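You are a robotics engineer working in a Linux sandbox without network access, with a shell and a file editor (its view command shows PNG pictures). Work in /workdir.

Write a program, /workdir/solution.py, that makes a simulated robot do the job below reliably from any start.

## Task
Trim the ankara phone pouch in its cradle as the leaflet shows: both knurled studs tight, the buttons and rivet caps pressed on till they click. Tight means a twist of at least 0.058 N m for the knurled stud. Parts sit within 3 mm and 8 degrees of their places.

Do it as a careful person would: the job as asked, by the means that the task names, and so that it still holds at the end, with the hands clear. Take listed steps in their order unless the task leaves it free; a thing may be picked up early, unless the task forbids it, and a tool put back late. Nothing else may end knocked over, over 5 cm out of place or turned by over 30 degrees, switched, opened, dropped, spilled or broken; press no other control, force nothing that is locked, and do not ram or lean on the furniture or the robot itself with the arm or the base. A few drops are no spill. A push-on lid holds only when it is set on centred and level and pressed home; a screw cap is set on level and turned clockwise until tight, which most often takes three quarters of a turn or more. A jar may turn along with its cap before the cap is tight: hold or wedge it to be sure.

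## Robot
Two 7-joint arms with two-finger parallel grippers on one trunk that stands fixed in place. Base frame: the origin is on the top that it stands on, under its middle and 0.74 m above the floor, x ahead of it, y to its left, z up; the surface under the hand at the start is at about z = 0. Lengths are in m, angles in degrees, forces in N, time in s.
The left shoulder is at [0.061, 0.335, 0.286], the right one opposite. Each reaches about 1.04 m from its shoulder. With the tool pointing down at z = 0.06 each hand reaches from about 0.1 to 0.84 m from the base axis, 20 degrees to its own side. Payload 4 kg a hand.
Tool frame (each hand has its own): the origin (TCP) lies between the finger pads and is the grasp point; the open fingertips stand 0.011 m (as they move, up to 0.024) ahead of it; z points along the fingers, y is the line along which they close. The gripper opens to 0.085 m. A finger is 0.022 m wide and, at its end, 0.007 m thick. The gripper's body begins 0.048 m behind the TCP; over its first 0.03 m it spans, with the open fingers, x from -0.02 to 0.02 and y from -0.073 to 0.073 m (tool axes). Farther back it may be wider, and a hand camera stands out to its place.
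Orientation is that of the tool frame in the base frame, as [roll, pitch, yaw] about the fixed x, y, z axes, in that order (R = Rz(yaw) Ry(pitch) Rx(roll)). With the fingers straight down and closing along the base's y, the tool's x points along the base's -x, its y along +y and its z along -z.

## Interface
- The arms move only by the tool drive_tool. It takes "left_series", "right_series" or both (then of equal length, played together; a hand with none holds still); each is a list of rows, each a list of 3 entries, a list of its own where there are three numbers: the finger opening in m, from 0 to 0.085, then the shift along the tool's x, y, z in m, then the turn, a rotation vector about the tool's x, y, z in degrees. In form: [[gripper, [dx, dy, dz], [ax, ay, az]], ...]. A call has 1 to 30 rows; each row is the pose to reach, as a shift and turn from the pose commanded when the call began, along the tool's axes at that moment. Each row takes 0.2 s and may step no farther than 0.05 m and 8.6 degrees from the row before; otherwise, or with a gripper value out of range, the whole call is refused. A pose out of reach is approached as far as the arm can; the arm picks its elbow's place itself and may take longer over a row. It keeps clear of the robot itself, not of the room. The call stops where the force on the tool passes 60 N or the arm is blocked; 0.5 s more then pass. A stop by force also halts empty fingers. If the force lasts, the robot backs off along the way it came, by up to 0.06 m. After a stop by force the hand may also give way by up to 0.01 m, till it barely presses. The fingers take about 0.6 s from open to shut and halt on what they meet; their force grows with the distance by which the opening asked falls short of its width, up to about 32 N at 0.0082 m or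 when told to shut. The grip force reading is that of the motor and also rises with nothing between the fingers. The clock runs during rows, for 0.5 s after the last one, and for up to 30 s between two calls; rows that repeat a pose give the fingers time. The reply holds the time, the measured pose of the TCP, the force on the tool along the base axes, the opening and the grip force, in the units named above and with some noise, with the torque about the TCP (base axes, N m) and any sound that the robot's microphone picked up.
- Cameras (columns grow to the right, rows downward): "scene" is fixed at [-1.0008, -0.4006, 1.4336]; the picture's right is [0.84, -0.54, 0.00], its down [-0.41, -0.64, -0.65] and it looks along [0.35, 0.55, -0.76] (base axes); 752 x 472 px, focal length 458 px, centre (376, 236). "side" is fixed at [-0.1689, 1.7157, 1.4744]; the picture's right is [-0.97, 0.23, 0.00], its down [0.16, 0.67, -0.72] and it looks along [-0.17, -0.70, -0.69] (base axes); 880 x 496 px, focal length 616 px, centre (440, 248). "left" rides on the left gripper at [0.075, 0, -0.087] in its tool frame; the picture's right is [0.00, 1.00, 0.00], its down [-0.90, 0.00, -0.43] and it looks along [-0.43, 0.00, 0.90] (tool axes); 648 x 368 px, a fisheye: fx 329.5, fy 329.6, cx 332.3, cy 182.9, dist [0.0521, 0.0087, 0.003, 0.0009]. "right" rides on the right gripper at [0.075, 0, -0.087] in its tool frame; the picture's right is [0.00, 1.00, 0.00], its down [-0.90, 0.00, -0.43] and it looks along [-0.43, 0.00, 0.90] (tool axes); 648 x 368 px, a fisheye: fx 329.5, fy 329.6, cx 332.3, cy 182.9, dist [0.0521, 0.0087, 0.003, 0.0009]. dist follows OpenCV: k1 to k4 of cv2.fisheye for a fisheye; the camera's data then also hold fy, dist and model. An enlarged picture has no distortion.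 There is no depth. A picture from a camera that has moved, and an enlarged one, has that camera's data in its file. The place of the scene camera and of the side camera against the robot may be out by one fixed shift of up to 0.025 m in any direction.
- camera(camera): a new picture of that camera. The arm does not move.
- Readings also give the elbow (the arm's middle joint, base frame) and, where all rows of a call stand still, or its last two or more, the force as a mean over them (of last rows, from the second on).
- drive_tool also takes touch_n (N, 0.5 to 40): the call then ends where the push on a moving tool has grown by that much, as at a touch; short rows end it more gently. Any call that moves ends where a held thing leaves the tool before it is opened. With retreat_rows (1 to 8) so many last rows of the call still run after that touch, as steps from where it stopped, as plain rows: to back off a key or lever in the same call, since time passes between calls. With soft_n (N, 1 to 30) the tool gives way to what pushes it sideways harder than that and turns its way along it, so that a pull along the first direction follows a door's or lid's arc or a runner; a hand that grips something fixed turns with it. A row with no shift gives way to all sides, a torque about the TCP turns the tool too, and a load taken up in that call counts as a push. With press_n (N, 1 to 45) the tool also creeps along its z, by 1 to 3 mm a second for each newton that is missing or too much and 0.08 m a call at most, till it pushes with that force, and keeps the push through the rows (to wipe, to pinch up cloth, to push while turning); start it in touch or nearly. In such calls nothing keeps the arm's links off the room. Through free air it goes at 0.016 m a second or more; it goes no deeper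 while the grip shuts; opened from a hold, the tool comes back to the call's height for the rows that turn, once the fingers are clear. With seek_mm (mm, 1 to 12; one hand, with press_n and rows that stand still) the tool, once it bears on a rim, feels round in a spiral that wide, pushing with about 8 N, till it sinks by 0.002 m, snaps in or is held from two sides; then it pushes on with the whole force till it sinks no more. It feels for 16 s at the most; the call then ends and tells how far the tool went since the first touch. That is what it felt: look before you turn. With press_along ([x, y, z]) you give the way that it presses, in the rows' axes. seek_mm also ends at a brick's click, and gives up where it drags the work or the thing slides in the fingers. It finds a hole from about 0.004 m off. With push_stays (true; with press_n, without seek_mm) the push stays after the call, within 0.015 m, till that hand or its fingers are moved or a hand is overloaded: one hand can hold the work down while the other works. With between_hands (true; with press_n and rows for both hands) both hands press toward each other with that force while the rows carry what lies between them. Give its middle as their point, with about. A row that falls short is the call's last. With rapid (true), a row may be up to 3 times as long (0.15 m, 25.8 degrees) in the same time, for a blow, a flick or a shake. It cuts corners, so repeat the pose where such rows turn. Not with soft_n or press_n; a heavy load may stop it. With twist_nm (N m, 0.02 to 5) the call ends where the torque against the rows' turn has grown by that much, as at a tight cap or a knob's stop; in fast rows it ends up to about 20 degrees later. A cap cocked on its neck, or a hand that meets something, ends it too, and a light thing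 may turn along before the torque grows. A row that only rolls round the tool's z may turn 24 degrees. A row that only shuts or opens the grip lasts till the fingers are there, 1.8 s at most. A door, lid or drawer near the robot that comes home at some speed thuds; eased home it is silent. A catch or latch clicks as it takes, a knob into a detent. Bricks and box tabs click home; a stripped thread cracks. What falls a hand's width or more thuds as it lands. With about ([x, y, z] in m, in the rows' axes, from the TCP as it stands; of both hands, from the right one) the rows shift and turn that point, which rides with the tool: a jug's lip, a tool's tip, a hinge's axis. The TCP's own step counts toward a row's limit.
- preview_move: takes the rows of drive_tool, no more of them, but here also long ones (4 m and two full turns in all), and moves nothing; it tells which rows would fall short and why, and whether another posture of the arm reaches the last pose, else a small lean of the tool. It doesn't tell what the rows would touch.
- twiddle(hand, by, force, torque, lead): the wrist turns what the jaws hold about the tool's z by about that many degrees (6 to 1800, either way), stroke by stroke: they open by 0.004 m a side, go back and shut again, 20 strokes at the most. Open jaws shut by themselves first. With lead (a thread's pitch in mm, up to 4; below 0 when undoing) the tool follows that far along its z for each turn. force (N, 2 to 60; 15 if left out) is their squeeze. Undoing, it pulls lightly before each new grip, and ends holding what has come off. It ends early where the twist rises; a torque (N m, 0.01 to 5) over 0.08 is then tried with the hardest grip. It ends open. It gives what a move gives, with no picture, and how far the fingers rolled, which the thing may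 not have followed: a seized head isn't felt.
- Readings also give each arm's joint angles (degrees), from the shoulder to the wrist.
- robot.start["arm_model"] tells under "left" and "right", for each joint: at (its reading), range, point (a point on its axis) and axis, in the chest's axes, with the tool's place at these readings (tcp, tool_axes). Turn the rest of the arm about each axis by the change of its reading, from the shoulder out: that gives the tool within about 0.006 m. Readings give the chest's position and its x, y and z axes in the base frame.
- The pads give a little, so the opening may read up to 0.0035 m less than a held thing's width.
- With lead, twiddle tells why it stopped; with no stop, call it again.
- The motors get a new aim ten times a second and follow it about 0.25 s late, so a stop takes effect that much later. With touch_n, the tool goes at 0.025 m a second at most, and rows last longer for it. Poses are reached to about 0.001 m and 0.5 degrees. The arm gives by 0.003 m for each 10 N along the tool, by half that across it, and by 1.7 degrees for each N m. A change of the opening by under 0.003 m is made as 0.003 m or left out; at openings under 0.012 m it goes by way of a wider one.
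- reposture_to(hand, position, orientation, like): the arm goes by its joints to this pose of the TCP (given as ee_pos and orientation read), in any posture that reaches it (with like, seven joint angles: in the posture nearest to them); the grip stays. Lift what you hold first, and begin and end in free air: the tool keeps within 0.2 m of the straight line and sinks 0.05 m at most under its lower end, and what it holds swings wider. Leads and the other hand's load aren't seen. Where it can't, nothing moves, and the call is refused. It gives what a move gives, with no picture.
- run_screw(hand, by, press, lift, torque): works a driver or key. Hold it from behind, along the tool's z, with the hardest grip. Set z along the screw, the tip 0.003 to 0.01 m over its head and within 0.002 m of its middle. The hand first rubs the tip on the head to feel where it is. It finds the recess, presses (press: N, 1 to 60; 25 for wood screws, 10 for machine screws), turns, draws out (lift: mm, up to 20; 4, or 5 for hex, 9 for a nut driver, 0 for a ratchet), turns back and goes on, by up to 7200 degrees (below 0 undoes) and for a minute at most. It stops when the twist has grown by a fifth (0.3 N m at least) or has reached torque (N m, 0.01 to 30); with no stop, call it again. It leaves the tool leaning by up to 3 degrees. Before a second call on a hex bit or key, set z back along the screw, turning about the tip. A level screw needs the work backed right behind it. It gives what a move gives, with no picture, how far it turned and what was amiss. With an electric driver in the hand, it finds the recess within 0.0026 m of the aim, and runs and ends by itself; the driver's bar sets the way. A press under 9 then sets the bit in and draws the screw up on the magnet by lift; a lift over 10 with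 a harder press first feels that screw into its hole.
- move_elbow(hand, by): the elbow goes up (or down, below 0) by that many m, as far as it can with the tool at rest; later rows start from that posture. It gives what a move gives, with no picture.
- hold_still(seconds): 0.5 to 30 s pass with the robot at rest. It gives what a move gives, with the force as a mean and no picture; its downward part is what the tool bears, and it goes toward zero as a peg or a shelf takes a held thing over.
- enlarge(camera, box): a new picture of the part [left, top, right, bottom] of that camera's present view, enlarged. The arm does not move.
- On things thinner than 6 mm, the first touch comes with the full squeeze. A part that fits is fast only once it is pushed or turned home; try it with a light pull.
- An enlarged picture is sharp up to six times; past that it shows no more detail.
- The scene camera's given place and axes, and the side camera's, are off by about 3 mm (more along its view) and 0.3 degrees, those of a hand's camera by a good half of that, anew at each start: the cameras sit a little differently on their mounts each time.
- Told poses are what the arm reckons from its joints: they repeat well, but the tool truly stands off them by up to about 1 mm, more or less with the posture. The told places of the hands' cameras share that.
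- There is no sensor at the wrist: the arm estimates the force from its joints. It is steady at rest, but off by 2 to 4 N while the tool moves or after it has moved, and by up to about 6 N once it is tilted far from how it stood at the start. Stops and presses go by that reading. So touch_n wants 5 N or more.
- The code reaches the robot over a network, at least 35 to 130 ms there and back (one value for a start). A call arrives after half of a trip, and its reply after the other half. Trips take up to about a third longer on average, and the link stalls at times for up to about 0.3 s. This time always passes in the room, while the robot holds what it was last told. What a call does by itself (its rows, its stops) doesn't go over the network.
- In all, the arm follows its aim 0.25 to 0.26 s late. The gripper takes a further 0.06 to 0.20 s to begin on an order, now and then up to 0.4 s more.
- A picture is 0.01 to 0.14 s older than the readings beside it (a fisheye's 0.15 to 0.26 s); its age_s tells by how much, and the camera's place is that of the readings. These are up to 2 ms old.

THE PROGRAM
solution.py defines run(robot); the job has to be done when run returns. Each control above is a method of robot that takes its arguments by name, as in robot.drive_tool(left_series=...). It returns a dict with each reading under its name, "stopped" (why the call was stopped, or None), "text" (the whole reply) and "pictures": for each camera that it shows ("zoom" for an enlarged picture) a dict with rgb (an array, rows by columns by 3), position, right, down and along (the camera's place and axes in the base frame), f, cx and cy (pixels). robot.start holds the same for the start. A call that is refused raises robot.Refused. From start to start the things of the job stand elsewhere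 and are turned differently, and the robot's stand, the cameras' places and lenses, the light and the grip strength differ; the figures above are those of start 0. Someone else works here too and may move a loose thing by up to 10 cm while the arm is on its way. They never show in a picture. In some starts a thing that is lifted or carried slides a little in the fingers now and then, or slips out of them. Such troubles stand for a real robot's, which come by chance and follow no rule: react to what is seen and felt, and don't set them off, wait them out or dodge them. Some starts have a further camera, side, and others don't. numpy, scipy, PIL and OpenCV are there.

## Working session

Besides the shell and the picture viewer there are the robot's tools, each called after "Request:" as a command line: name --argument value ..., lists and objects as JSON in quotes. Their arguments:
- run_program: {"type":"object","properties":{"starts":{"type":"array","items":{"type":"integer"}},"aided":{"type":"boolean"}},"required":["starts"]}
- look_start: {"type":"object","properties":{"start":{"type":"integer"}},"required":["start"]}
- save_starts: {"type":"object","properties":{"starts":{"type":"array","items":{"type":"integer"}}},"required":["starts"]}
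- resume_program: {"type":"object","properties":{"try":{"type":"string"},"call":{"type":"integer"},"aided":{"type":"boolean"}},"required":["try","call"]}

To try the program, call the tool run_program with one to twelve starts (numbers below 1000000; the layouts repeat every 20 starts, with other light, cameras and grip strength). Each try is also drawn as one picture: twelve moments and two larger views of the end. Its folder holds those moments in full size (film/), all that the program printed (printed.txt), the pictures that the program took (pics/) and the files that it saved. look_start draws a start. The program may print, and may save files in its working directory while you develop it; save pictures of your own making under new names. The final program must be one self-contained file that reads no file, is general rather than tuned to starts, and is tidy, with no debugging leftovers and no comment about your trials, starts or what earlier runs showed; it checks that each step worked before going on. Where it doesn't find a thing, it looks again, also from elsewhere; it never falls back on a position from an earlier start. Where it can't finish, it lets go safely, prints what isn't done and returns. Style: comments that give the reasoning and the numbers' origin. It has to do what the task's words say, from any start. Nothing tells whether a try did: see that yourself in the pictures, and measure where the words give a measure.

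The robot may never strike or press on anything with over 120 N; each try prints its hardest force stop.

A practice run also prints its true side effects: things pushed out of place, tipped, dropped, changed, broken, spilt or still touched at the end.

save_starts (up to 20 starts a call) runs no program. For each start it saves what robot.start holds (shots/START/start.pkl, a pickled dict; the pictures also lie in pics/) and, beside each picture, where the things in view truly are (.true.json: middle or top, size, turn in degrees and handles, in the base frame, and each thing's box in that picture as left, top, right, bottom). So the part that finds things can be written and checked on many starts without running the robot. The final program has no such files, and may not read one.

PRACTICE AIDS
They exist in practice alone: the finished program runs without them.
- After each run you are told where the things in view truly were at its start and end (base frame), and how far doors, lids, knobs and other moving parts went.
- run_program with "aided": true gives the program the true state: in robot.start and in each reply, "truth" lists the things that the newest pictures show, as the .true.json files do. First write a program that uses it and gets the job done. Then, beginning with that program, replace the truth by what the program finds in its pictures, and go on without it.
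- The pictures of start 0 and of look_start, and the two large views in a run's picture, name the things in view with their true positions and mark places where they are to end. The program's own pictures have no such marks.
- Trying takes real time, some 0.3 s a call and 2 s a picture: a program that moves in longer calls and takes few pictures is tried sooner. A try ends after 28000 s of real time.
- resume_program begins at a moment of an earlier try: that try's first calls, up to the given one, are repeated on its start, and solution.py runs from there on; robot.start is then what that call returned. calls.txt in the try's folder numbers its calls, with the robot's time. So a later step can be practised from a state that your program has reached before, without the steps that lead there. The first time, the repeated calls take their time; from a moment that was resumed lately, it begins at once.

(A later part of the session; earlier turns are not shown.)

```bash
cd /workdir && cat dev/src/20_view.py dev/src/25_find.py dev/src/30_pouch.py
```

```text
# ---------------------------------------------------------------------------- pictures

class View:
    """One hand-camera picture, fisheye or enlarged, with the geometry to measure in it."""

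    def __init__(self, picture, tool, mount):
        self.rgb, self.tool = picture["rgb"], tool
        self.f, self.centre = picture["f"], np.array([picture["cx"], picture["cy"]])
        self.dist = picture.get("dist")
        axes = np.array([picture[name] for name in ("right", "down", "along")], float).T
        self.told = tool.inverse() @ Pose(np.array(picture["position"], float), axes)
        self.remount(mount)
        self._cache = {}

    def remount(self, mount):
        """Corrects the camera's told place by a small motion in the tool's frame."""
        self.camera = self.tool @ mount @ self.told

    def project(self, points):
        seen = self.camera.local(points)
        depth = np.maximum(seen[..., 2:], 1e-6)
        if self.dist is None:
            return self.centre + self.f * seen[..., :2] / depth
        off_axis = np.maximum(np.hypot(seen[..., :1], seen[..., 1:2]), 1e-9)
        angle = np.arctan2(off_axis, depth)
        bent = angle * np.polyval([*self.dist[::-1], 1.0], angle ** 2)
        return self.centre + self.f * bent * seen[..., :2] / off_axis

    def inside(self, pixels, margin=2):
        size = np.array(self.rgb.shape[1::-1])
        return np.all((pixels >= margin) & (pixels < size - margin), axis=-1)

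    def scale(self, point):
        """Pixels per m at a point."""
        return self.f / norm(point - self.camera.at)

    def plan(self, points):
        """The picture resampled at a grid of points, and which of them it shows."""
        pixels = self.project(points).astype(np.float32)
        # Rays that pass the open fingertips on the far side are hidden, but for the gap.
        rays = self.tool.local(points) - self.told.at
        passing = self.told.at + rays * (0.1 / np.maximum(rays[..., 2:], 1e-6))
        clear = (passing[..., 0] > 0.014) | ((abs(passing[..., 1]) < 0.038) & (passing[..., 0] > -0.05))
        shown = self.inside(pixels) & clear
        middle = tuple(n // 2 for n in points.shape[:2])
        shrink = norm(points[0, 1] - points[0, 0]) * self.scale(points[middle])
        smooth = cv2.GaussianBlur(self.rgb, (0, 0), 0.4 * shrink) if shrink > 1.5 else self.rgb
        return cv2.remap(smooth, pixels, None, cv2.INTER_LINEAR), shown

    def showing(self, rgb):
        """The same view with another picture."""
        view = copy.copy(self)
        view.rgb, view._cache = rgb, {}
        return view

    def cover(self, kind, pose):
        """A mask of the pixels that a thing covers, with a rim of 1.5 mm."""
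        mask = np.zeros(self.rgb.shape[:2], np.uint8)
        hull = cv2.convexHull(np.clip(self.project(pose.place(kind.cloud)), -9999, 9999).astype(np.int32))
        cv2.fillConvexPoly(mask, hull, 1)
        return cv2.polylines(mask, [hull], True, 1, math.ceil(3 * MM * self.scale(pose.at)))

    def painted(self, mask):
        """The same view with the masked pixels in a dark teal, which no part has."""
        return self.showing(np.where(mask[..., None], np.uint8([40, 55, 52]), self.rgb))

    def patches(self, colour, point):
        """The same view, light where it has a colour and dark elsewhere."""
        shrink = 1 / (self.scale(point) * 0.4 * MM)
        small = cv2.resize(self.rgb, None, fx=shrink, fy=shrink, interpolation=cv2.INTER_AREA)
        likeness = cv2.resize(colour_map(small, colour, 0.4 * MM), self.rgb.shape[1::-1])
        return self.showing(np.dstack([100 + 150 * likeness] * 3).astype(np.uint8))

    def filtered(self, blur):
        """After a blur of so many pixels: the colour gradient's products (xx, xy, yy), and the
        lightness.  The logarithm makes what is in the hand's shadow count as in the sun."""
        blur = round(max(blur, 1.0) * 4) / 4
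        if blur not in self._cache:
            image = cv2.GaussianBlur(np.log(self.rgb.astype(np.float32) + 25.0), (0, 0), blur)
            gx, gy = (cv2.Sobel(image, cv2.CV_32F, *d, scale=blur / 8) for d in ((1, 0), (0, 1)))
            self._cache[blur] = (np.dstack([g.sum(-1) for g in (gx * gx, gx * gy, gy * gy)]),
                                 image.mean(-1))
        return self._cache[blur]


def sample(image, pixels):
    """Values of an image at a two-dimensional array of pixel places."""
    return cv2.remap(image, pixels.astype(np.float32), None, cv2.INTER_LINEAR)


def grid(frame, half_x, half_y, step):
    """Points on a frame's x-y plane; columns run along x and rows along y."""
    xs, ys = (np.arange(-round(h / step), round(h / step) + 1) * step for h in (half_x, half_y))
    gx, gy = np.meshgrid(xs, ys)
    return frame.place(np.stack([gx, gy, 0 * gx], -1))


def colour_map(rgb, colour, step):
    """How much each pixel of a plan with this step looks like the colour, from 0 to 1.

    The logarithms of red/green and blue/green hardly change with the light.  They read about
    (-0.1, 0.5) on navy, (0.5, 0.5) on magenta, (0.25, -1.1) on yellow and brass, (0.6, -0.8)
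    on orange, (-0.8, -0.5) on green, (0.3, -0.3) on wood and (-0.1, 0) on the board.
    """
    smooth = cv2.GaussianBlur(rgb, (0, 0), max(0.5, 0.8 * MM / step))
    log = np.log(smooth.astype(np.float32) + 6.0)
    red, blue = log[..., 0] - log[..., 1], log[..., 2] - log[..., 1]
    yellow = ramp(-blue - red, 0.3, 0.6)
    if colour == "yellow":
        return yellow * ramp(red, -0.3, -0.1)
    if colour == "navy":
        return ramp(blue - np.maximum(red, 0), 0.18, 0.33)
    if colour == "cloth":
        return ramp(blue, 0.12, 0.27)
    if colour == "green":
        return ramp(-red, 0.35, 0.6)
    if colour == "orange":
        return ramp(red, 0.2, 0.35) * ramp(-blue, 0.4, 0.6) * ramp(red + 0.4 * blue, 0.0, 0.1)
    grey = 1 - ramp(np.hypot(red, blue + 0.06), 0.17, 0.3)
    around = cv2.medianBlur(smooth[..., 0], round(20 * MM / step) * 2 + 1)
    bright = ramp(log[..., 0] - np.log(around + 6.0), 0.05, 0.3)
    if colour == "white":
        return grey * bright
    # Chrome has no hue of its own, but it glitters where the board and shadows are smooth.
    detail = log[..., 0] - cv2.GaussianBlur(log[..., 0], (0, 0), 2 * MM / step)
    glitter = ramp(np.sqrt(cv2.GaussianBlur(detail ** 2, (0, 0), 1.5 * MM / step)), 0.012, 0.05)
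    return ramp(cv2.GaussianBlur(grey, (0, 0), 1.5 * MM / step), 0.5, 0.9) * np.maximum(glitter, bright)


def stencil(corners, step, half):
    """A filter that gives the mean inside a convex outline less twice that of a belt round it."""
    mask = np.zeros((2 * half + 1,) * 2, np.uint8)
    hull = cv2.convexHull(np.round((corners[:, :2] / step + half) * 16).astype(np.int32))
    cv2.fillConvexPoly(mask, hull, 1, shift=4)
    away = cv2.distanceTransform(1 - mask, cv2.DIST_L2, 3) * step
    belt = (away > 4 * MM) & (away < 10 * MM)
    return (mask / mask.sum() - 2 * belt / belt.sum()).astype(np.float32)


def match_shape(image, cloud, step, yaws):
    """For each pixel, the best response of a colour map to an outline, and the yaw of it."""
    half = int((np.hypot(cloud[:, 0], cloud[:, 1]).max() + 10 * MM) / step) + 1
    scores = np.array([cv2.filter2D(image, -1, stencil(cloud @ turn(Z, yaw).T, step, half),
                                    borderType=cv2.BORDER_REPLICATE) for yaw in yaws])
    return scores.max(0), np.asarray(yaws)[scores.argmax(0)]


def candidates(views, kind, points, count):
    """The likeliest places of a part on a grid of points, by colour and size: (score, pose)."""
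    step = norm(points[0, 1] - points[0, 0])
    near = np.ones((int(12 * MM / step) | 1,) * 2)
    scores, yaws = [], []
    for view in views:
        rgb, shown = view.plan(points)
        # What is hidden may have any colour: else a corner of the band would pass for a strap.
        image = np.where(shown, colour_map(rgb, kind.colour, step), 0.5).astype(np.float32)
        score, yaw = match_shape(image, kind.cloud, step, range(0, 180, 6) if kind.flat else [0])
        scores.append(np.maximum(score, 0))
        yaws.append(yaw)
    # Views from different sides put a tall part up to 6 mm apart, and brass that mirrors the
    # light has no colour in some of them, so the two best views nearby count.
    support = np.sort([cv2.dilate(score, near) for score in scores], axis=0)[-2:].mean(0)
    scores = np.array(scores)
    merit = 0.9 * support + 0.1 * scores.max(0)
    found = []
    for _ in range(count):
        best = np.unravel_index(merit.argmax(), merit.shape)
        if merit[best] < 0.12:
            break
        yaw = yaws[scores[:, best[0], best[1]].argmax()][best]
        found.append((float(merit[best]), Pose(points[best], turn(Z, yaw))))
        merit[np.linalg.norm(points - points[best], axis=-1) < 0.55 * kind.size[:2].sum()] = 0
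    return found


def outline(kind, pose, view, rings=True):
    """Points of a part on the edges that a view should show, and the edges' normals there."""
    points, tangents = [], []
    for body in kind.bodies:
        pixels = view.project(pose.place(body))
        hull = cv2.convexHull(pixels.astype(np.float32), returnPoints=False)[:, 0]
        hull = np.r_[hull, hull[0]]
        sides = np.diff(pixels[hull], axis=0)
        run = np.r_[0, np.cumsum(np.linalg.norm(sides, axis=1))]
        count = int(np.clip(run[-1] / view.scale(pose.at) / (0.7 * MM), 20, 140))
        marks = np.linspace(0, run[-1], count, endpoint=False)
        points.append(np.stack([np.interp(marks, run, column) for column in body[hull].T], -1))
        tangents.append(sides[np.searchsorted(run, marks, "right") - 1])
    sight = pose.local(view.camera.at)
    for ring, side in kind.rings if rings else ():
        if side * sight[2] > 0.25 * norm(sight):
            seen = view.project(pose.place(ring))
            points.append(ring)
            tangents.append(np.roll(seen, -1, 0) - np.roll(seen, 1, 0))
    normals = np.concatenate(tangents)[:, ::-1] * [1, -1]
    return np.concatenate(points), normals / np.linalg.norm(normals, axis=1, keepdims=True)


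def edge_strength(view, blur, pixels, normals):
    """The colour gradient across and along the expected edge, at rows of pixels per normal."""
    xx, xy, yy = np.moveaxis(sample(view.filtered(blur)[0], pixels), -1, 0)
    nx, ny = normals.T[..., None].astype(np.float32)
    across = np.maximum(xx * nx * nx + 2 * xy * nx * ny + yy * ny * ny, 0)
    return np.sqrt(across), np.sqrt(np.maximum(xx + yy - across, 0))


def stitching(view, kind, pose, blur=1.0, moved=np.zeros((1, 2))):
    """How much lighter the four seams of a flat part, 2.2 mm inside its edges, are than the cloth
    on both sides of them, for each shift in pixels.  The band's edge hardly shows on the pouch's
    stripe of the same cloth, but its seams do."""
    lines = (view.project(pose.place(kind.seam(inset * MM))) for inset in (2.2, 1.3, 3.1))
    seam, *beside = (sample(view.filtered(blur)[1], line[:, None] + moved).reshape(4, 40, -1).mean(1)
                     for line in lines)
    return seam - np.maximum(*beside)


def slide_outline(views, kind, pose, reach, step=0.35 * MM):
    """Tries the outline at level shifts of up to reach; gives the best score and pose."""
    shifts = grid(Pose(np.zeros(3)), reach, reach, step).reshape(-1, 3)
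    total = 0.0
    for view in views:
        points, normals = outline(kind, pose, view)
        pixels = view.project(pose.place(points))
        moved = view.project(pose.at + shifts) - view.project(pose.at)
        blur = 0.7 * step * view.scale(pose.at)
        across, along = edge_strength(view, blur, pixels[:, None] + moved, normals)
        total = total + np.mean(across / (across + 2 * along + 0.03), axis=0)
        if kind.flat:
            total = total + stitching(view, kind, pose, blur, moved).mean(0)
    return float(total.max()) / len(views), pose.shifted(shifts[total.argmax()])


def edge_offsets(view, kind, pose, reach, blur):
    """For each outline point, how far off along its normal the nearest clear edge lies (m)."""
    points, normals = outline(kind, pose, view)
    scale = view.scale(pose.at)
    offsets = np.linspace(-reach, reach, 33)
    pixels = view.project(pose.place(points))
    across, along = edge_strength(view, blur * scale,
                                  pixels[:, None] + normals[:, None] * offsets[:, None] * scale,
                                  normals)
    inner = across[:, 1:-1]
    peaks = (inner >= across[:, :-2]) & (inner > across[:, 2:]) & (inner > 2 * along[:, 1:-1])
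    merit = peaks * (inner > 0.015) * inner * np.exp(-(offsets[1:-1] / reach) ** 2)
    clear = (merit.max(1) > 0) & view.inside(pixels, 5)
    return points[clear], normals[clear], offsets[1:-1][merit.argmax(1)][clear], len(points)


SLIDE, SPIN = [0, 1], [5]          # components of a step as Pose.nudged takes it
RISE, TILT = [2], [3, 4]
FREE = SLIDE + RISE + TILT + SPIN
SEEN = 0.4                         # an outline with this share on edges is the part's


def fit_outline(views, kind, pose, free, coarse=1):
    """Draws an outline onto the edges within about coarse mm; gives the share of it that then
    lies on one, and its pose."""
    unit = np.diag([MM, MM, MM, 1.0, 1.0, 1.0])[free]
    size, blur = coarse * MM, min(coarse, 5) * 0.1 * MM
    for reach in (0.9, 0.7, 0.5, 0.5):
        slopes, offsets = [], []
        for view in views:
            points, normals, offset, _ = edge_offsets(view, kind, pose, reach * size, blur)
            here = view.project(pose.place(points))
            slopes.append(np.array([np.sum((view.project(pose.nudged(u).place(points)) - here)
                                           * normals, 1) for u in unit]).T / view.scale(pose.at))
            offsets.append(offset)
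        slopes, offsets = np.concatenate(slopes) / size, np.concatenate(offsets) / size
        step = np.zeros(len(free))
        for _ in range(8):
            weighted = slopes.T / (1 + ((offsets - slopes @ step) / 0.15) ** 2)
            step = np.linalg.solve(weighted @ slopes + 0.01 * np.eye(len(free)), weighted @ offsets)
        pose = pose.nudged(step @ unit)
    shares = [np.sum(abs(offset) < 0.3 * size) / count for *_, offset, count
              in (edge_offsets(view, kind, pose, 0.6 * size, blur) for view in views)]
    return float(min(shares)), pose


def seam_fit(view, kind, pose):
    """The contrast of the weakest of a flat part's seams, within the play that it has on its pins."""
    moved = view.project(grid(pose, 1.6 * MM, 1.6 * MM, 0.2 * MM).reshape(-1, 3)) - view.project(pose.at)
    spin = math.degrees(1.5 * MM / (kind.size.max() - 0.022))
    return max(stitching(view, kind, pose @ Pose.level(0, 0, rise * MM, yaw), 1.0, moved).min(0).max()
               for rise in (-1, 0, 1) for yaw in np.linspace(-spin, spin, 9))


def lies_flat(view, kind, pose):
    return seam_fit(view, kind, pose) > 0.05


def centred(kind, axes, middle):
    return Pose(middle - axes @ kind.middle, axes)


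def underside(kind, pose):
    return float(pose.place(kind.cloud)[:, 2].min())


def along_sight(view, point, z):
    """The point at height z on a view's line of sight to a point."""
    ray = point - view.camera.at
    return view.camera.at + ray * (z - view.camera.at[2]) / ray[2]


def resting_fits(views, kind, spot):
    """Fits of a part that lies squarely on one of the known levels, near a spot of its colour."""
    if kind.flat:
        attitudes = [turn(Z, spot.yaw + end + off) for end in (0, 180) for off in (-3, -1.5, 0, 1.5, 3)]
    else:
        attitudes = [np.eye(3), turn(Y, 180)] + [turn(Z, a) @ turn(Y, 90) for a in range(0, 360, 15)]
    tries = []
    for axes, level in itertools.product(attitudes, LEVELS):
        height = -((kind.cloud - kind.middle) @ axes[2]).min()
        pose = centred(kind, axes, along_sight(views[-1], spot.at, level + height))
        tries.append(slide_outline(views, kind, pose, 5 * MM, 0.5 * MM))
    fits = []
    for _, pose in sorted(tries, key=lambda t: -t[0])[:8]:
        spin = SPIN if kind.flat or abs(pose.tilt - 90) < 45 else []
        pose = slide_outline(views, kind, pose, MM, 0.25 * MM)[1]
        pose = fit_outline(views, kind, pose, SLIDE + spin)[1]
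        # The cameras tell heights to 1 or 2 mm, so the height is free for the verdict.
        share, free = fit_outline(views, kind, pose, SLIDE + RISE + spin)
        if abs(free.at[2] - pose.at[2]) < 3 * MM:
            fits.append((share - 15 * abs(free.at[2] - pose.at[2]), pose))
    return fits


def leaning_fits(views, patches, kind, spot):
    """Fits of a part in any attitude: first to the patch of its colour, then to its edges."""
    if kind.flat:
        attitudes = [turn(Z, spot.yaw) @ turn(axis, 30) for axis in (0 * X, X, -X, Y, -Y)]
    else:
        attitudes = [np.eye(3)] + [turn(Z, a) @ turn(Y, tilt)
                                   for tilt in (35, 70) for a in range(0, 360, 45)]
    tries = []
    for axes, z in itertools.product(attitudes, (0.008, 0.022, 0.036)):
        pose = centred(kind, axes, along_sight(views[-1], spot.at, z))
        for coarse in (4 + kind.size.max() / (10 * MM), 5, 2):
            share, pose = fit_outline(patches, kind, pose, FREE, coarse)
        tries.append((share, pose))
    fits = []
    for _, pose in sorted(tries, key=lambda t: -t[0])[:24]:
        # A patch of colour hardly tells the two ends of a part apart.
        for axes in (pose.axes, pose.axes @ turn(Z if kind.flat else Y, 180)):
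            twin = fit_outline(views, kind, centred(kind, axes, pose.place(kind.middle)), FREE, 2)[1]
            fits.append(fit_outline(views, kind, twin, FREE))
    return fits


def hole_verdict(views, kind, pose):
    """From -1 to 1: whether the hole under a button or cap is dark where it ought to show."""
    verdicts = []
    for view in views:
        sight = pose.local(view.camera.at)
        if kind.snaps and sight[2] < -0.25 * norm(sight):
            hole, face = (sample(view.rgb, view.project(pose.place(circle(r, 0)))[None]).sum(-1) + 30
                          for r in (1.5, 3.6))
            verdicts.append(2 * ramp(np.percentile(np.log(face / hole), 25), 0.0, 0.3) - 1)
    return float(np.mean(verdicts)) if verdicts else 0.0


def colour_verdict(patches, kind, pose):
    """How much more of the part's colour there is within its outline than just outside it."""
    verdicts = []
    for view in patches:
        middle = view.project(pose.place(kind.middle))
        spokes = view.project(pose.place(outline(kind, pose, view, rings=False)[0])) - middle
        beyond = 1 + 2.5 * MM * view.scale(pose.at) / np.linalg.norm(spokes, axis=1, keepdims=True)
        rows = middle + np.array([0.4 * spokes, 0.65 * spokes, 0.85 * spokes, beyond * spokes])
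        likeness = np.maximum(sample(view.rgb[..., 0], rows) - 100.0, 0).mean(1) / 150
        verdicts.append(likeness[:3].mean() - likeness[3])
    return float(np.mean(verdicts))


def measure(views, plain, kind, near):
    """A loose part's pose from close views of two sides, or None if it is not near there.

    plain holds the same views with what is known to have the part's colour painted out.
    """
    spots = candidates(plain[-1:], kind, grid(Pose(near), 0.06, 0.06, MM), 3)
    patches = [view.patches(kind.colour, near) for view in plain]
    for score, spot in sorted(spots, key=lambda s: norm(s[1].at - near)):
        if score < 0.15 or norm(spot.at - near) > 0.04:
            continue
        # A free fit catches more stray edges than a bound one, most of all on metal, whose
        # sides mirror the ground.  So it has to be clearly better.
        fits = [(share, (0.25 if kind.metal else 0.12) - 0.08 * (abs(pose.tilt - 90) < 45), pose)
                for share, pose in resting_fits(views, kind, spot)]
        fits += [(share, 0.0, pose) for share, pose in leaning_fits(views, patches, kind, spot)]
        rated = []
        for share, bonus, pose in fits:
            if share > 0.3 and underside(kind, pose) > -3 * MM:
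                colour = colour_verdict(patches, kind, pose)
                # Share and colour add up to 1.3 or more on a part, and to under 1.2 on anything
                # else; brass reads 0.1 less, and chrome can be told by its edges alone.
                sure = share > 0.53 if kind is CAP else share + colour > 1.25 - 0.1 * kind.metal
                seams = np.mean([stitching(view, kind, pose) for view in views]) if kind.flat else 0.0
                merit = share + bonus + 0.3 * colour + 0.2 * hole_verdict(views, kind, pose) + seams
                rated += [(merit, pose)] if sure or (seams > 0.15 and colour > 0.3) else []
        if rated:
            return max(rated, key=lambda fit: fit[0])[1]
    return None


# ------------------------------------------------------------------------------- pouch

def spot_pouch(views):
    """The pouch's pose to a few mm, from pictures of the whole table."""
    table = grid(Pose.level(0.35, 0.1, POUCH_Z), 0.3, 0.55, 4 * MM)
    found = candidates(views, CLOTH, table, 1)
    if not found or found[0][0] < 0.4:
        return None
    points = grid(found[0][1], 0.12, 0.08, 1.5 * MM)
    plans = [view.plan(points) for view in views]
    cloth, navy = (sum(colour_map(rgb, colour, 1.5 * MM) * shown for rgb, shown in plans)
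                   / np.maximum(sum(shown for _, shown in plans), 1) for colour in ("cloth", "navy"))
    score, yaw = match_shape(cloth.astype(np.float32), CLOTH.cloud, 1.5 * MM, range(-9, 10))
    best = np.unravel_index(score.argmax(), score.shape)
    rows = len(navy) // 2
    end = 0 if navy[rows:].sum() > navy[:rows].sum() else 180
    return Pose.level(*points[best], found[0][1].yaw + yaw[best] + end)


def fit_pins(view, guess):
    """The pouch's pose as one close picture of its bare pins shows it."""
    tries = [slide_outline([view], PINS, guess @ Pose.level(0, 0, 0, yaw), 8 * MM, 0.6 * MM)
             for yaw in range(-5, 6)]
    pose = max(tries, key=lambda t: t[0])[1]
    tries = [slide_outline([view], PINS, pose.nudged(np.array([0, 0, rise, 0, 0, yaw])), 2 * MM)
             for yaw in (-0.5, 0, 0.5) for rise in (-2 * MM, 0, 2 * MM)]
    pose = fit_outline([view], PINS, max(tries, key=lambda t: t[0])[1], SLIDE + RISE + SPIN)[1]
    return fit_outline([view], PINS, pose, FREE)


def solve_mount(views, poses):
    """The correction of a camera's mount that makes its views of the pins agree.

    An error of the mount turns with the wrist while the pouch stays, so views at several
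    yaws tell the two apart.  Gives the correction, the pouch's pose and the misfit in m.
    """
    marks = PINS.cloud[::12]
    pixels = [view.project(pose.place(marks)) for view, pose in zip(views, poses)]
    start = Pose.level(*poses[0].at[:2], POUCH_Z, poses[0].yaw)

    def unpack(x):
        return (Pose(np.zeros(3)).nudged(np.r_[x[:3] * MM, x[3:6]]),
                start.nudged(np.array([x[6] * MM, x[7] * MM, 0, 0, 0, x[8]])))

    def misfit(x):
        mount, pouch = unpack(x)
        errors = []
        for view, seen in zip(views, pixels):
            view.remount(mount)
            error = (view.project(pouch.place(marks)) - seen) / view.scale(pouch.at) / MM
            errors.append(error[view.inside(seen)].ravel())
        # The mount is within about 2 mm and 0.2 degrees of what is told.
        return np.concatenate(errors + [x[:3] / 2, x[3:6] / 0.2])

    best = least_squares(misfit, np.zeros(9))
    return (*unpack(best.x), float(np.sqrt(np.mean(misfit(best.x)[:-6] ** 2))) * MM)


class Pouch:
    """Where the pouch lies.  It has about 1 mm of play in its cradle, and its pins get
    covered, so it is found anew before each step by the print on its cloth."""

    STEP, HALF = 0.2 * MM, (0.089, 0.049)

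    def __init__(self, pose):
        self.pose = pose
        self.marks, self.looks = np.zeros((0, 2)), np.zeros((0, 128), np.float32)
        self.print = 0.0

    def pattern(self, view, pose):
        """The print seen from above, if the pouch lay at pose, with the light evened out."""
        rgb, shown = view.plan(grid(pose, *self.HALF, self.STEP))
        log = np.log(rgb[..., 0].astype(np.float32) + 15.0)
        return (log - cv2.GaussianBlur(log, (0, 0), 15)) * shown, shown

    def features(self, view, pose):
        """Places in the pouch's frame and looks of spots in the print."""
        pattern, shown = self.pattern(view, pose)
        spots, looks = cv2.SIFT_create(2500).detectAndCompute(
            np.clip(128 + 110 * pattern, 0, 255).astype(np.uint8),
            cv2.erode(shown.astype(np.uint8), np.ones((15, 15))))
        if not spots:
            return np.zeros((0, 2)), np.zeros((0, 128), np.float32)
        return np.array([spot.pt for spot in spots]) * self.STEP - self.HALF, looks

    def learn(self, view, pose):
        marks, looks = self.features(view, pose)
        self.marks, self.looks = np.r_[self.marks, marks], np.r_[self.looks, looks]
        self.print = self.print + self.pattern(view, pose)[0]

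    def without_print(self, view):
        """The view with the bare print painted out, which leaves what lies on the pouch.

        The band and the large button are of the same cloth as the pouch's stripe.  A view too
        coarse to recognise the print loses the whole top.
        """
        twin = copy.copy(self)
        if not twin.locate(view):
            return view.painted(view.cover(CLOTH, self.pose))
        seen, known = (cv2.GaussianBlur(image, (0, 0), 2.5)
                       for image in (self.pattern(view, twin.pose)[0], self.print))
        both, a, b = (cv2.GaussianBlur(product, (0, 0), 1.6 * MM / self.STEP)
                      for product in (seen * known, seen ** 2, known ** 2))
        bare = cv2.morphologyEx((both > 0.6 * np.sqrt(a * b)).astype(np.uint8), cv2.MORPH_OPEN,
                                np.ones((15, 15)))
        pixels = view.project(grid(twin.pose, *self.HALF, self.STEP)[bare > 0]).round().astype(int)
        mask = np.zeros(view.rgb.shape[:2], np.uint8)
        mask[tuple(pixels[view.inside(pixels)].T[::-1])] = 1
        return view.painted(cv2.dilate(mask, np.ones((5, 5))))

    def locate(self, view):
        """Updates the pose from a close picture; tells whether the print was recognised."""
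        marks, looks = self.features(view, self.pose)
        if not len(marks) or not len(self.marks):
            return False
        pairs = []
        tree = cKDTree(self.marks)
        for mark, look, near in zip(marks, looks, tree.query_ball_point(marks, 8 * MM)):
            if near:
                unlike = np.linalg.norm(self.looks[near] - look, axis=1)
                if unlike.min() < 200:
                    pairs.append((self.marks[near[unlike.argmin()]], mark))
        if len(pairs) < 30:
            return False
        known, seen = np.array(pairs).transpose(1, 0, 2) / MM
        motion, agree = cv2.estimateAffinePartial2D(known.copy(), seen.copy(),
                                                    ransacReprojThreshold=0.25)
        if motion is None or agree.sum() < 25:
            return False
        # A print that looks too large lies nearer the camera: the scale gives the height.
        scale, yaw = np.hypot(*motion[:, 0]), math.degrees(math.atan2(motion[1, 0], motion[0, 0]))
        middle = self.pose.place([*motion[:, 2] * MM, 0.0])
        at = view.camera.at + (middle - view.camera.at) / scale
        if abs(at[2] - POUCH_Z) > 4 * MM:
            return False
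        self.pose = Pose.level(*at, self.pose.yaw + yaw)
        return True
```

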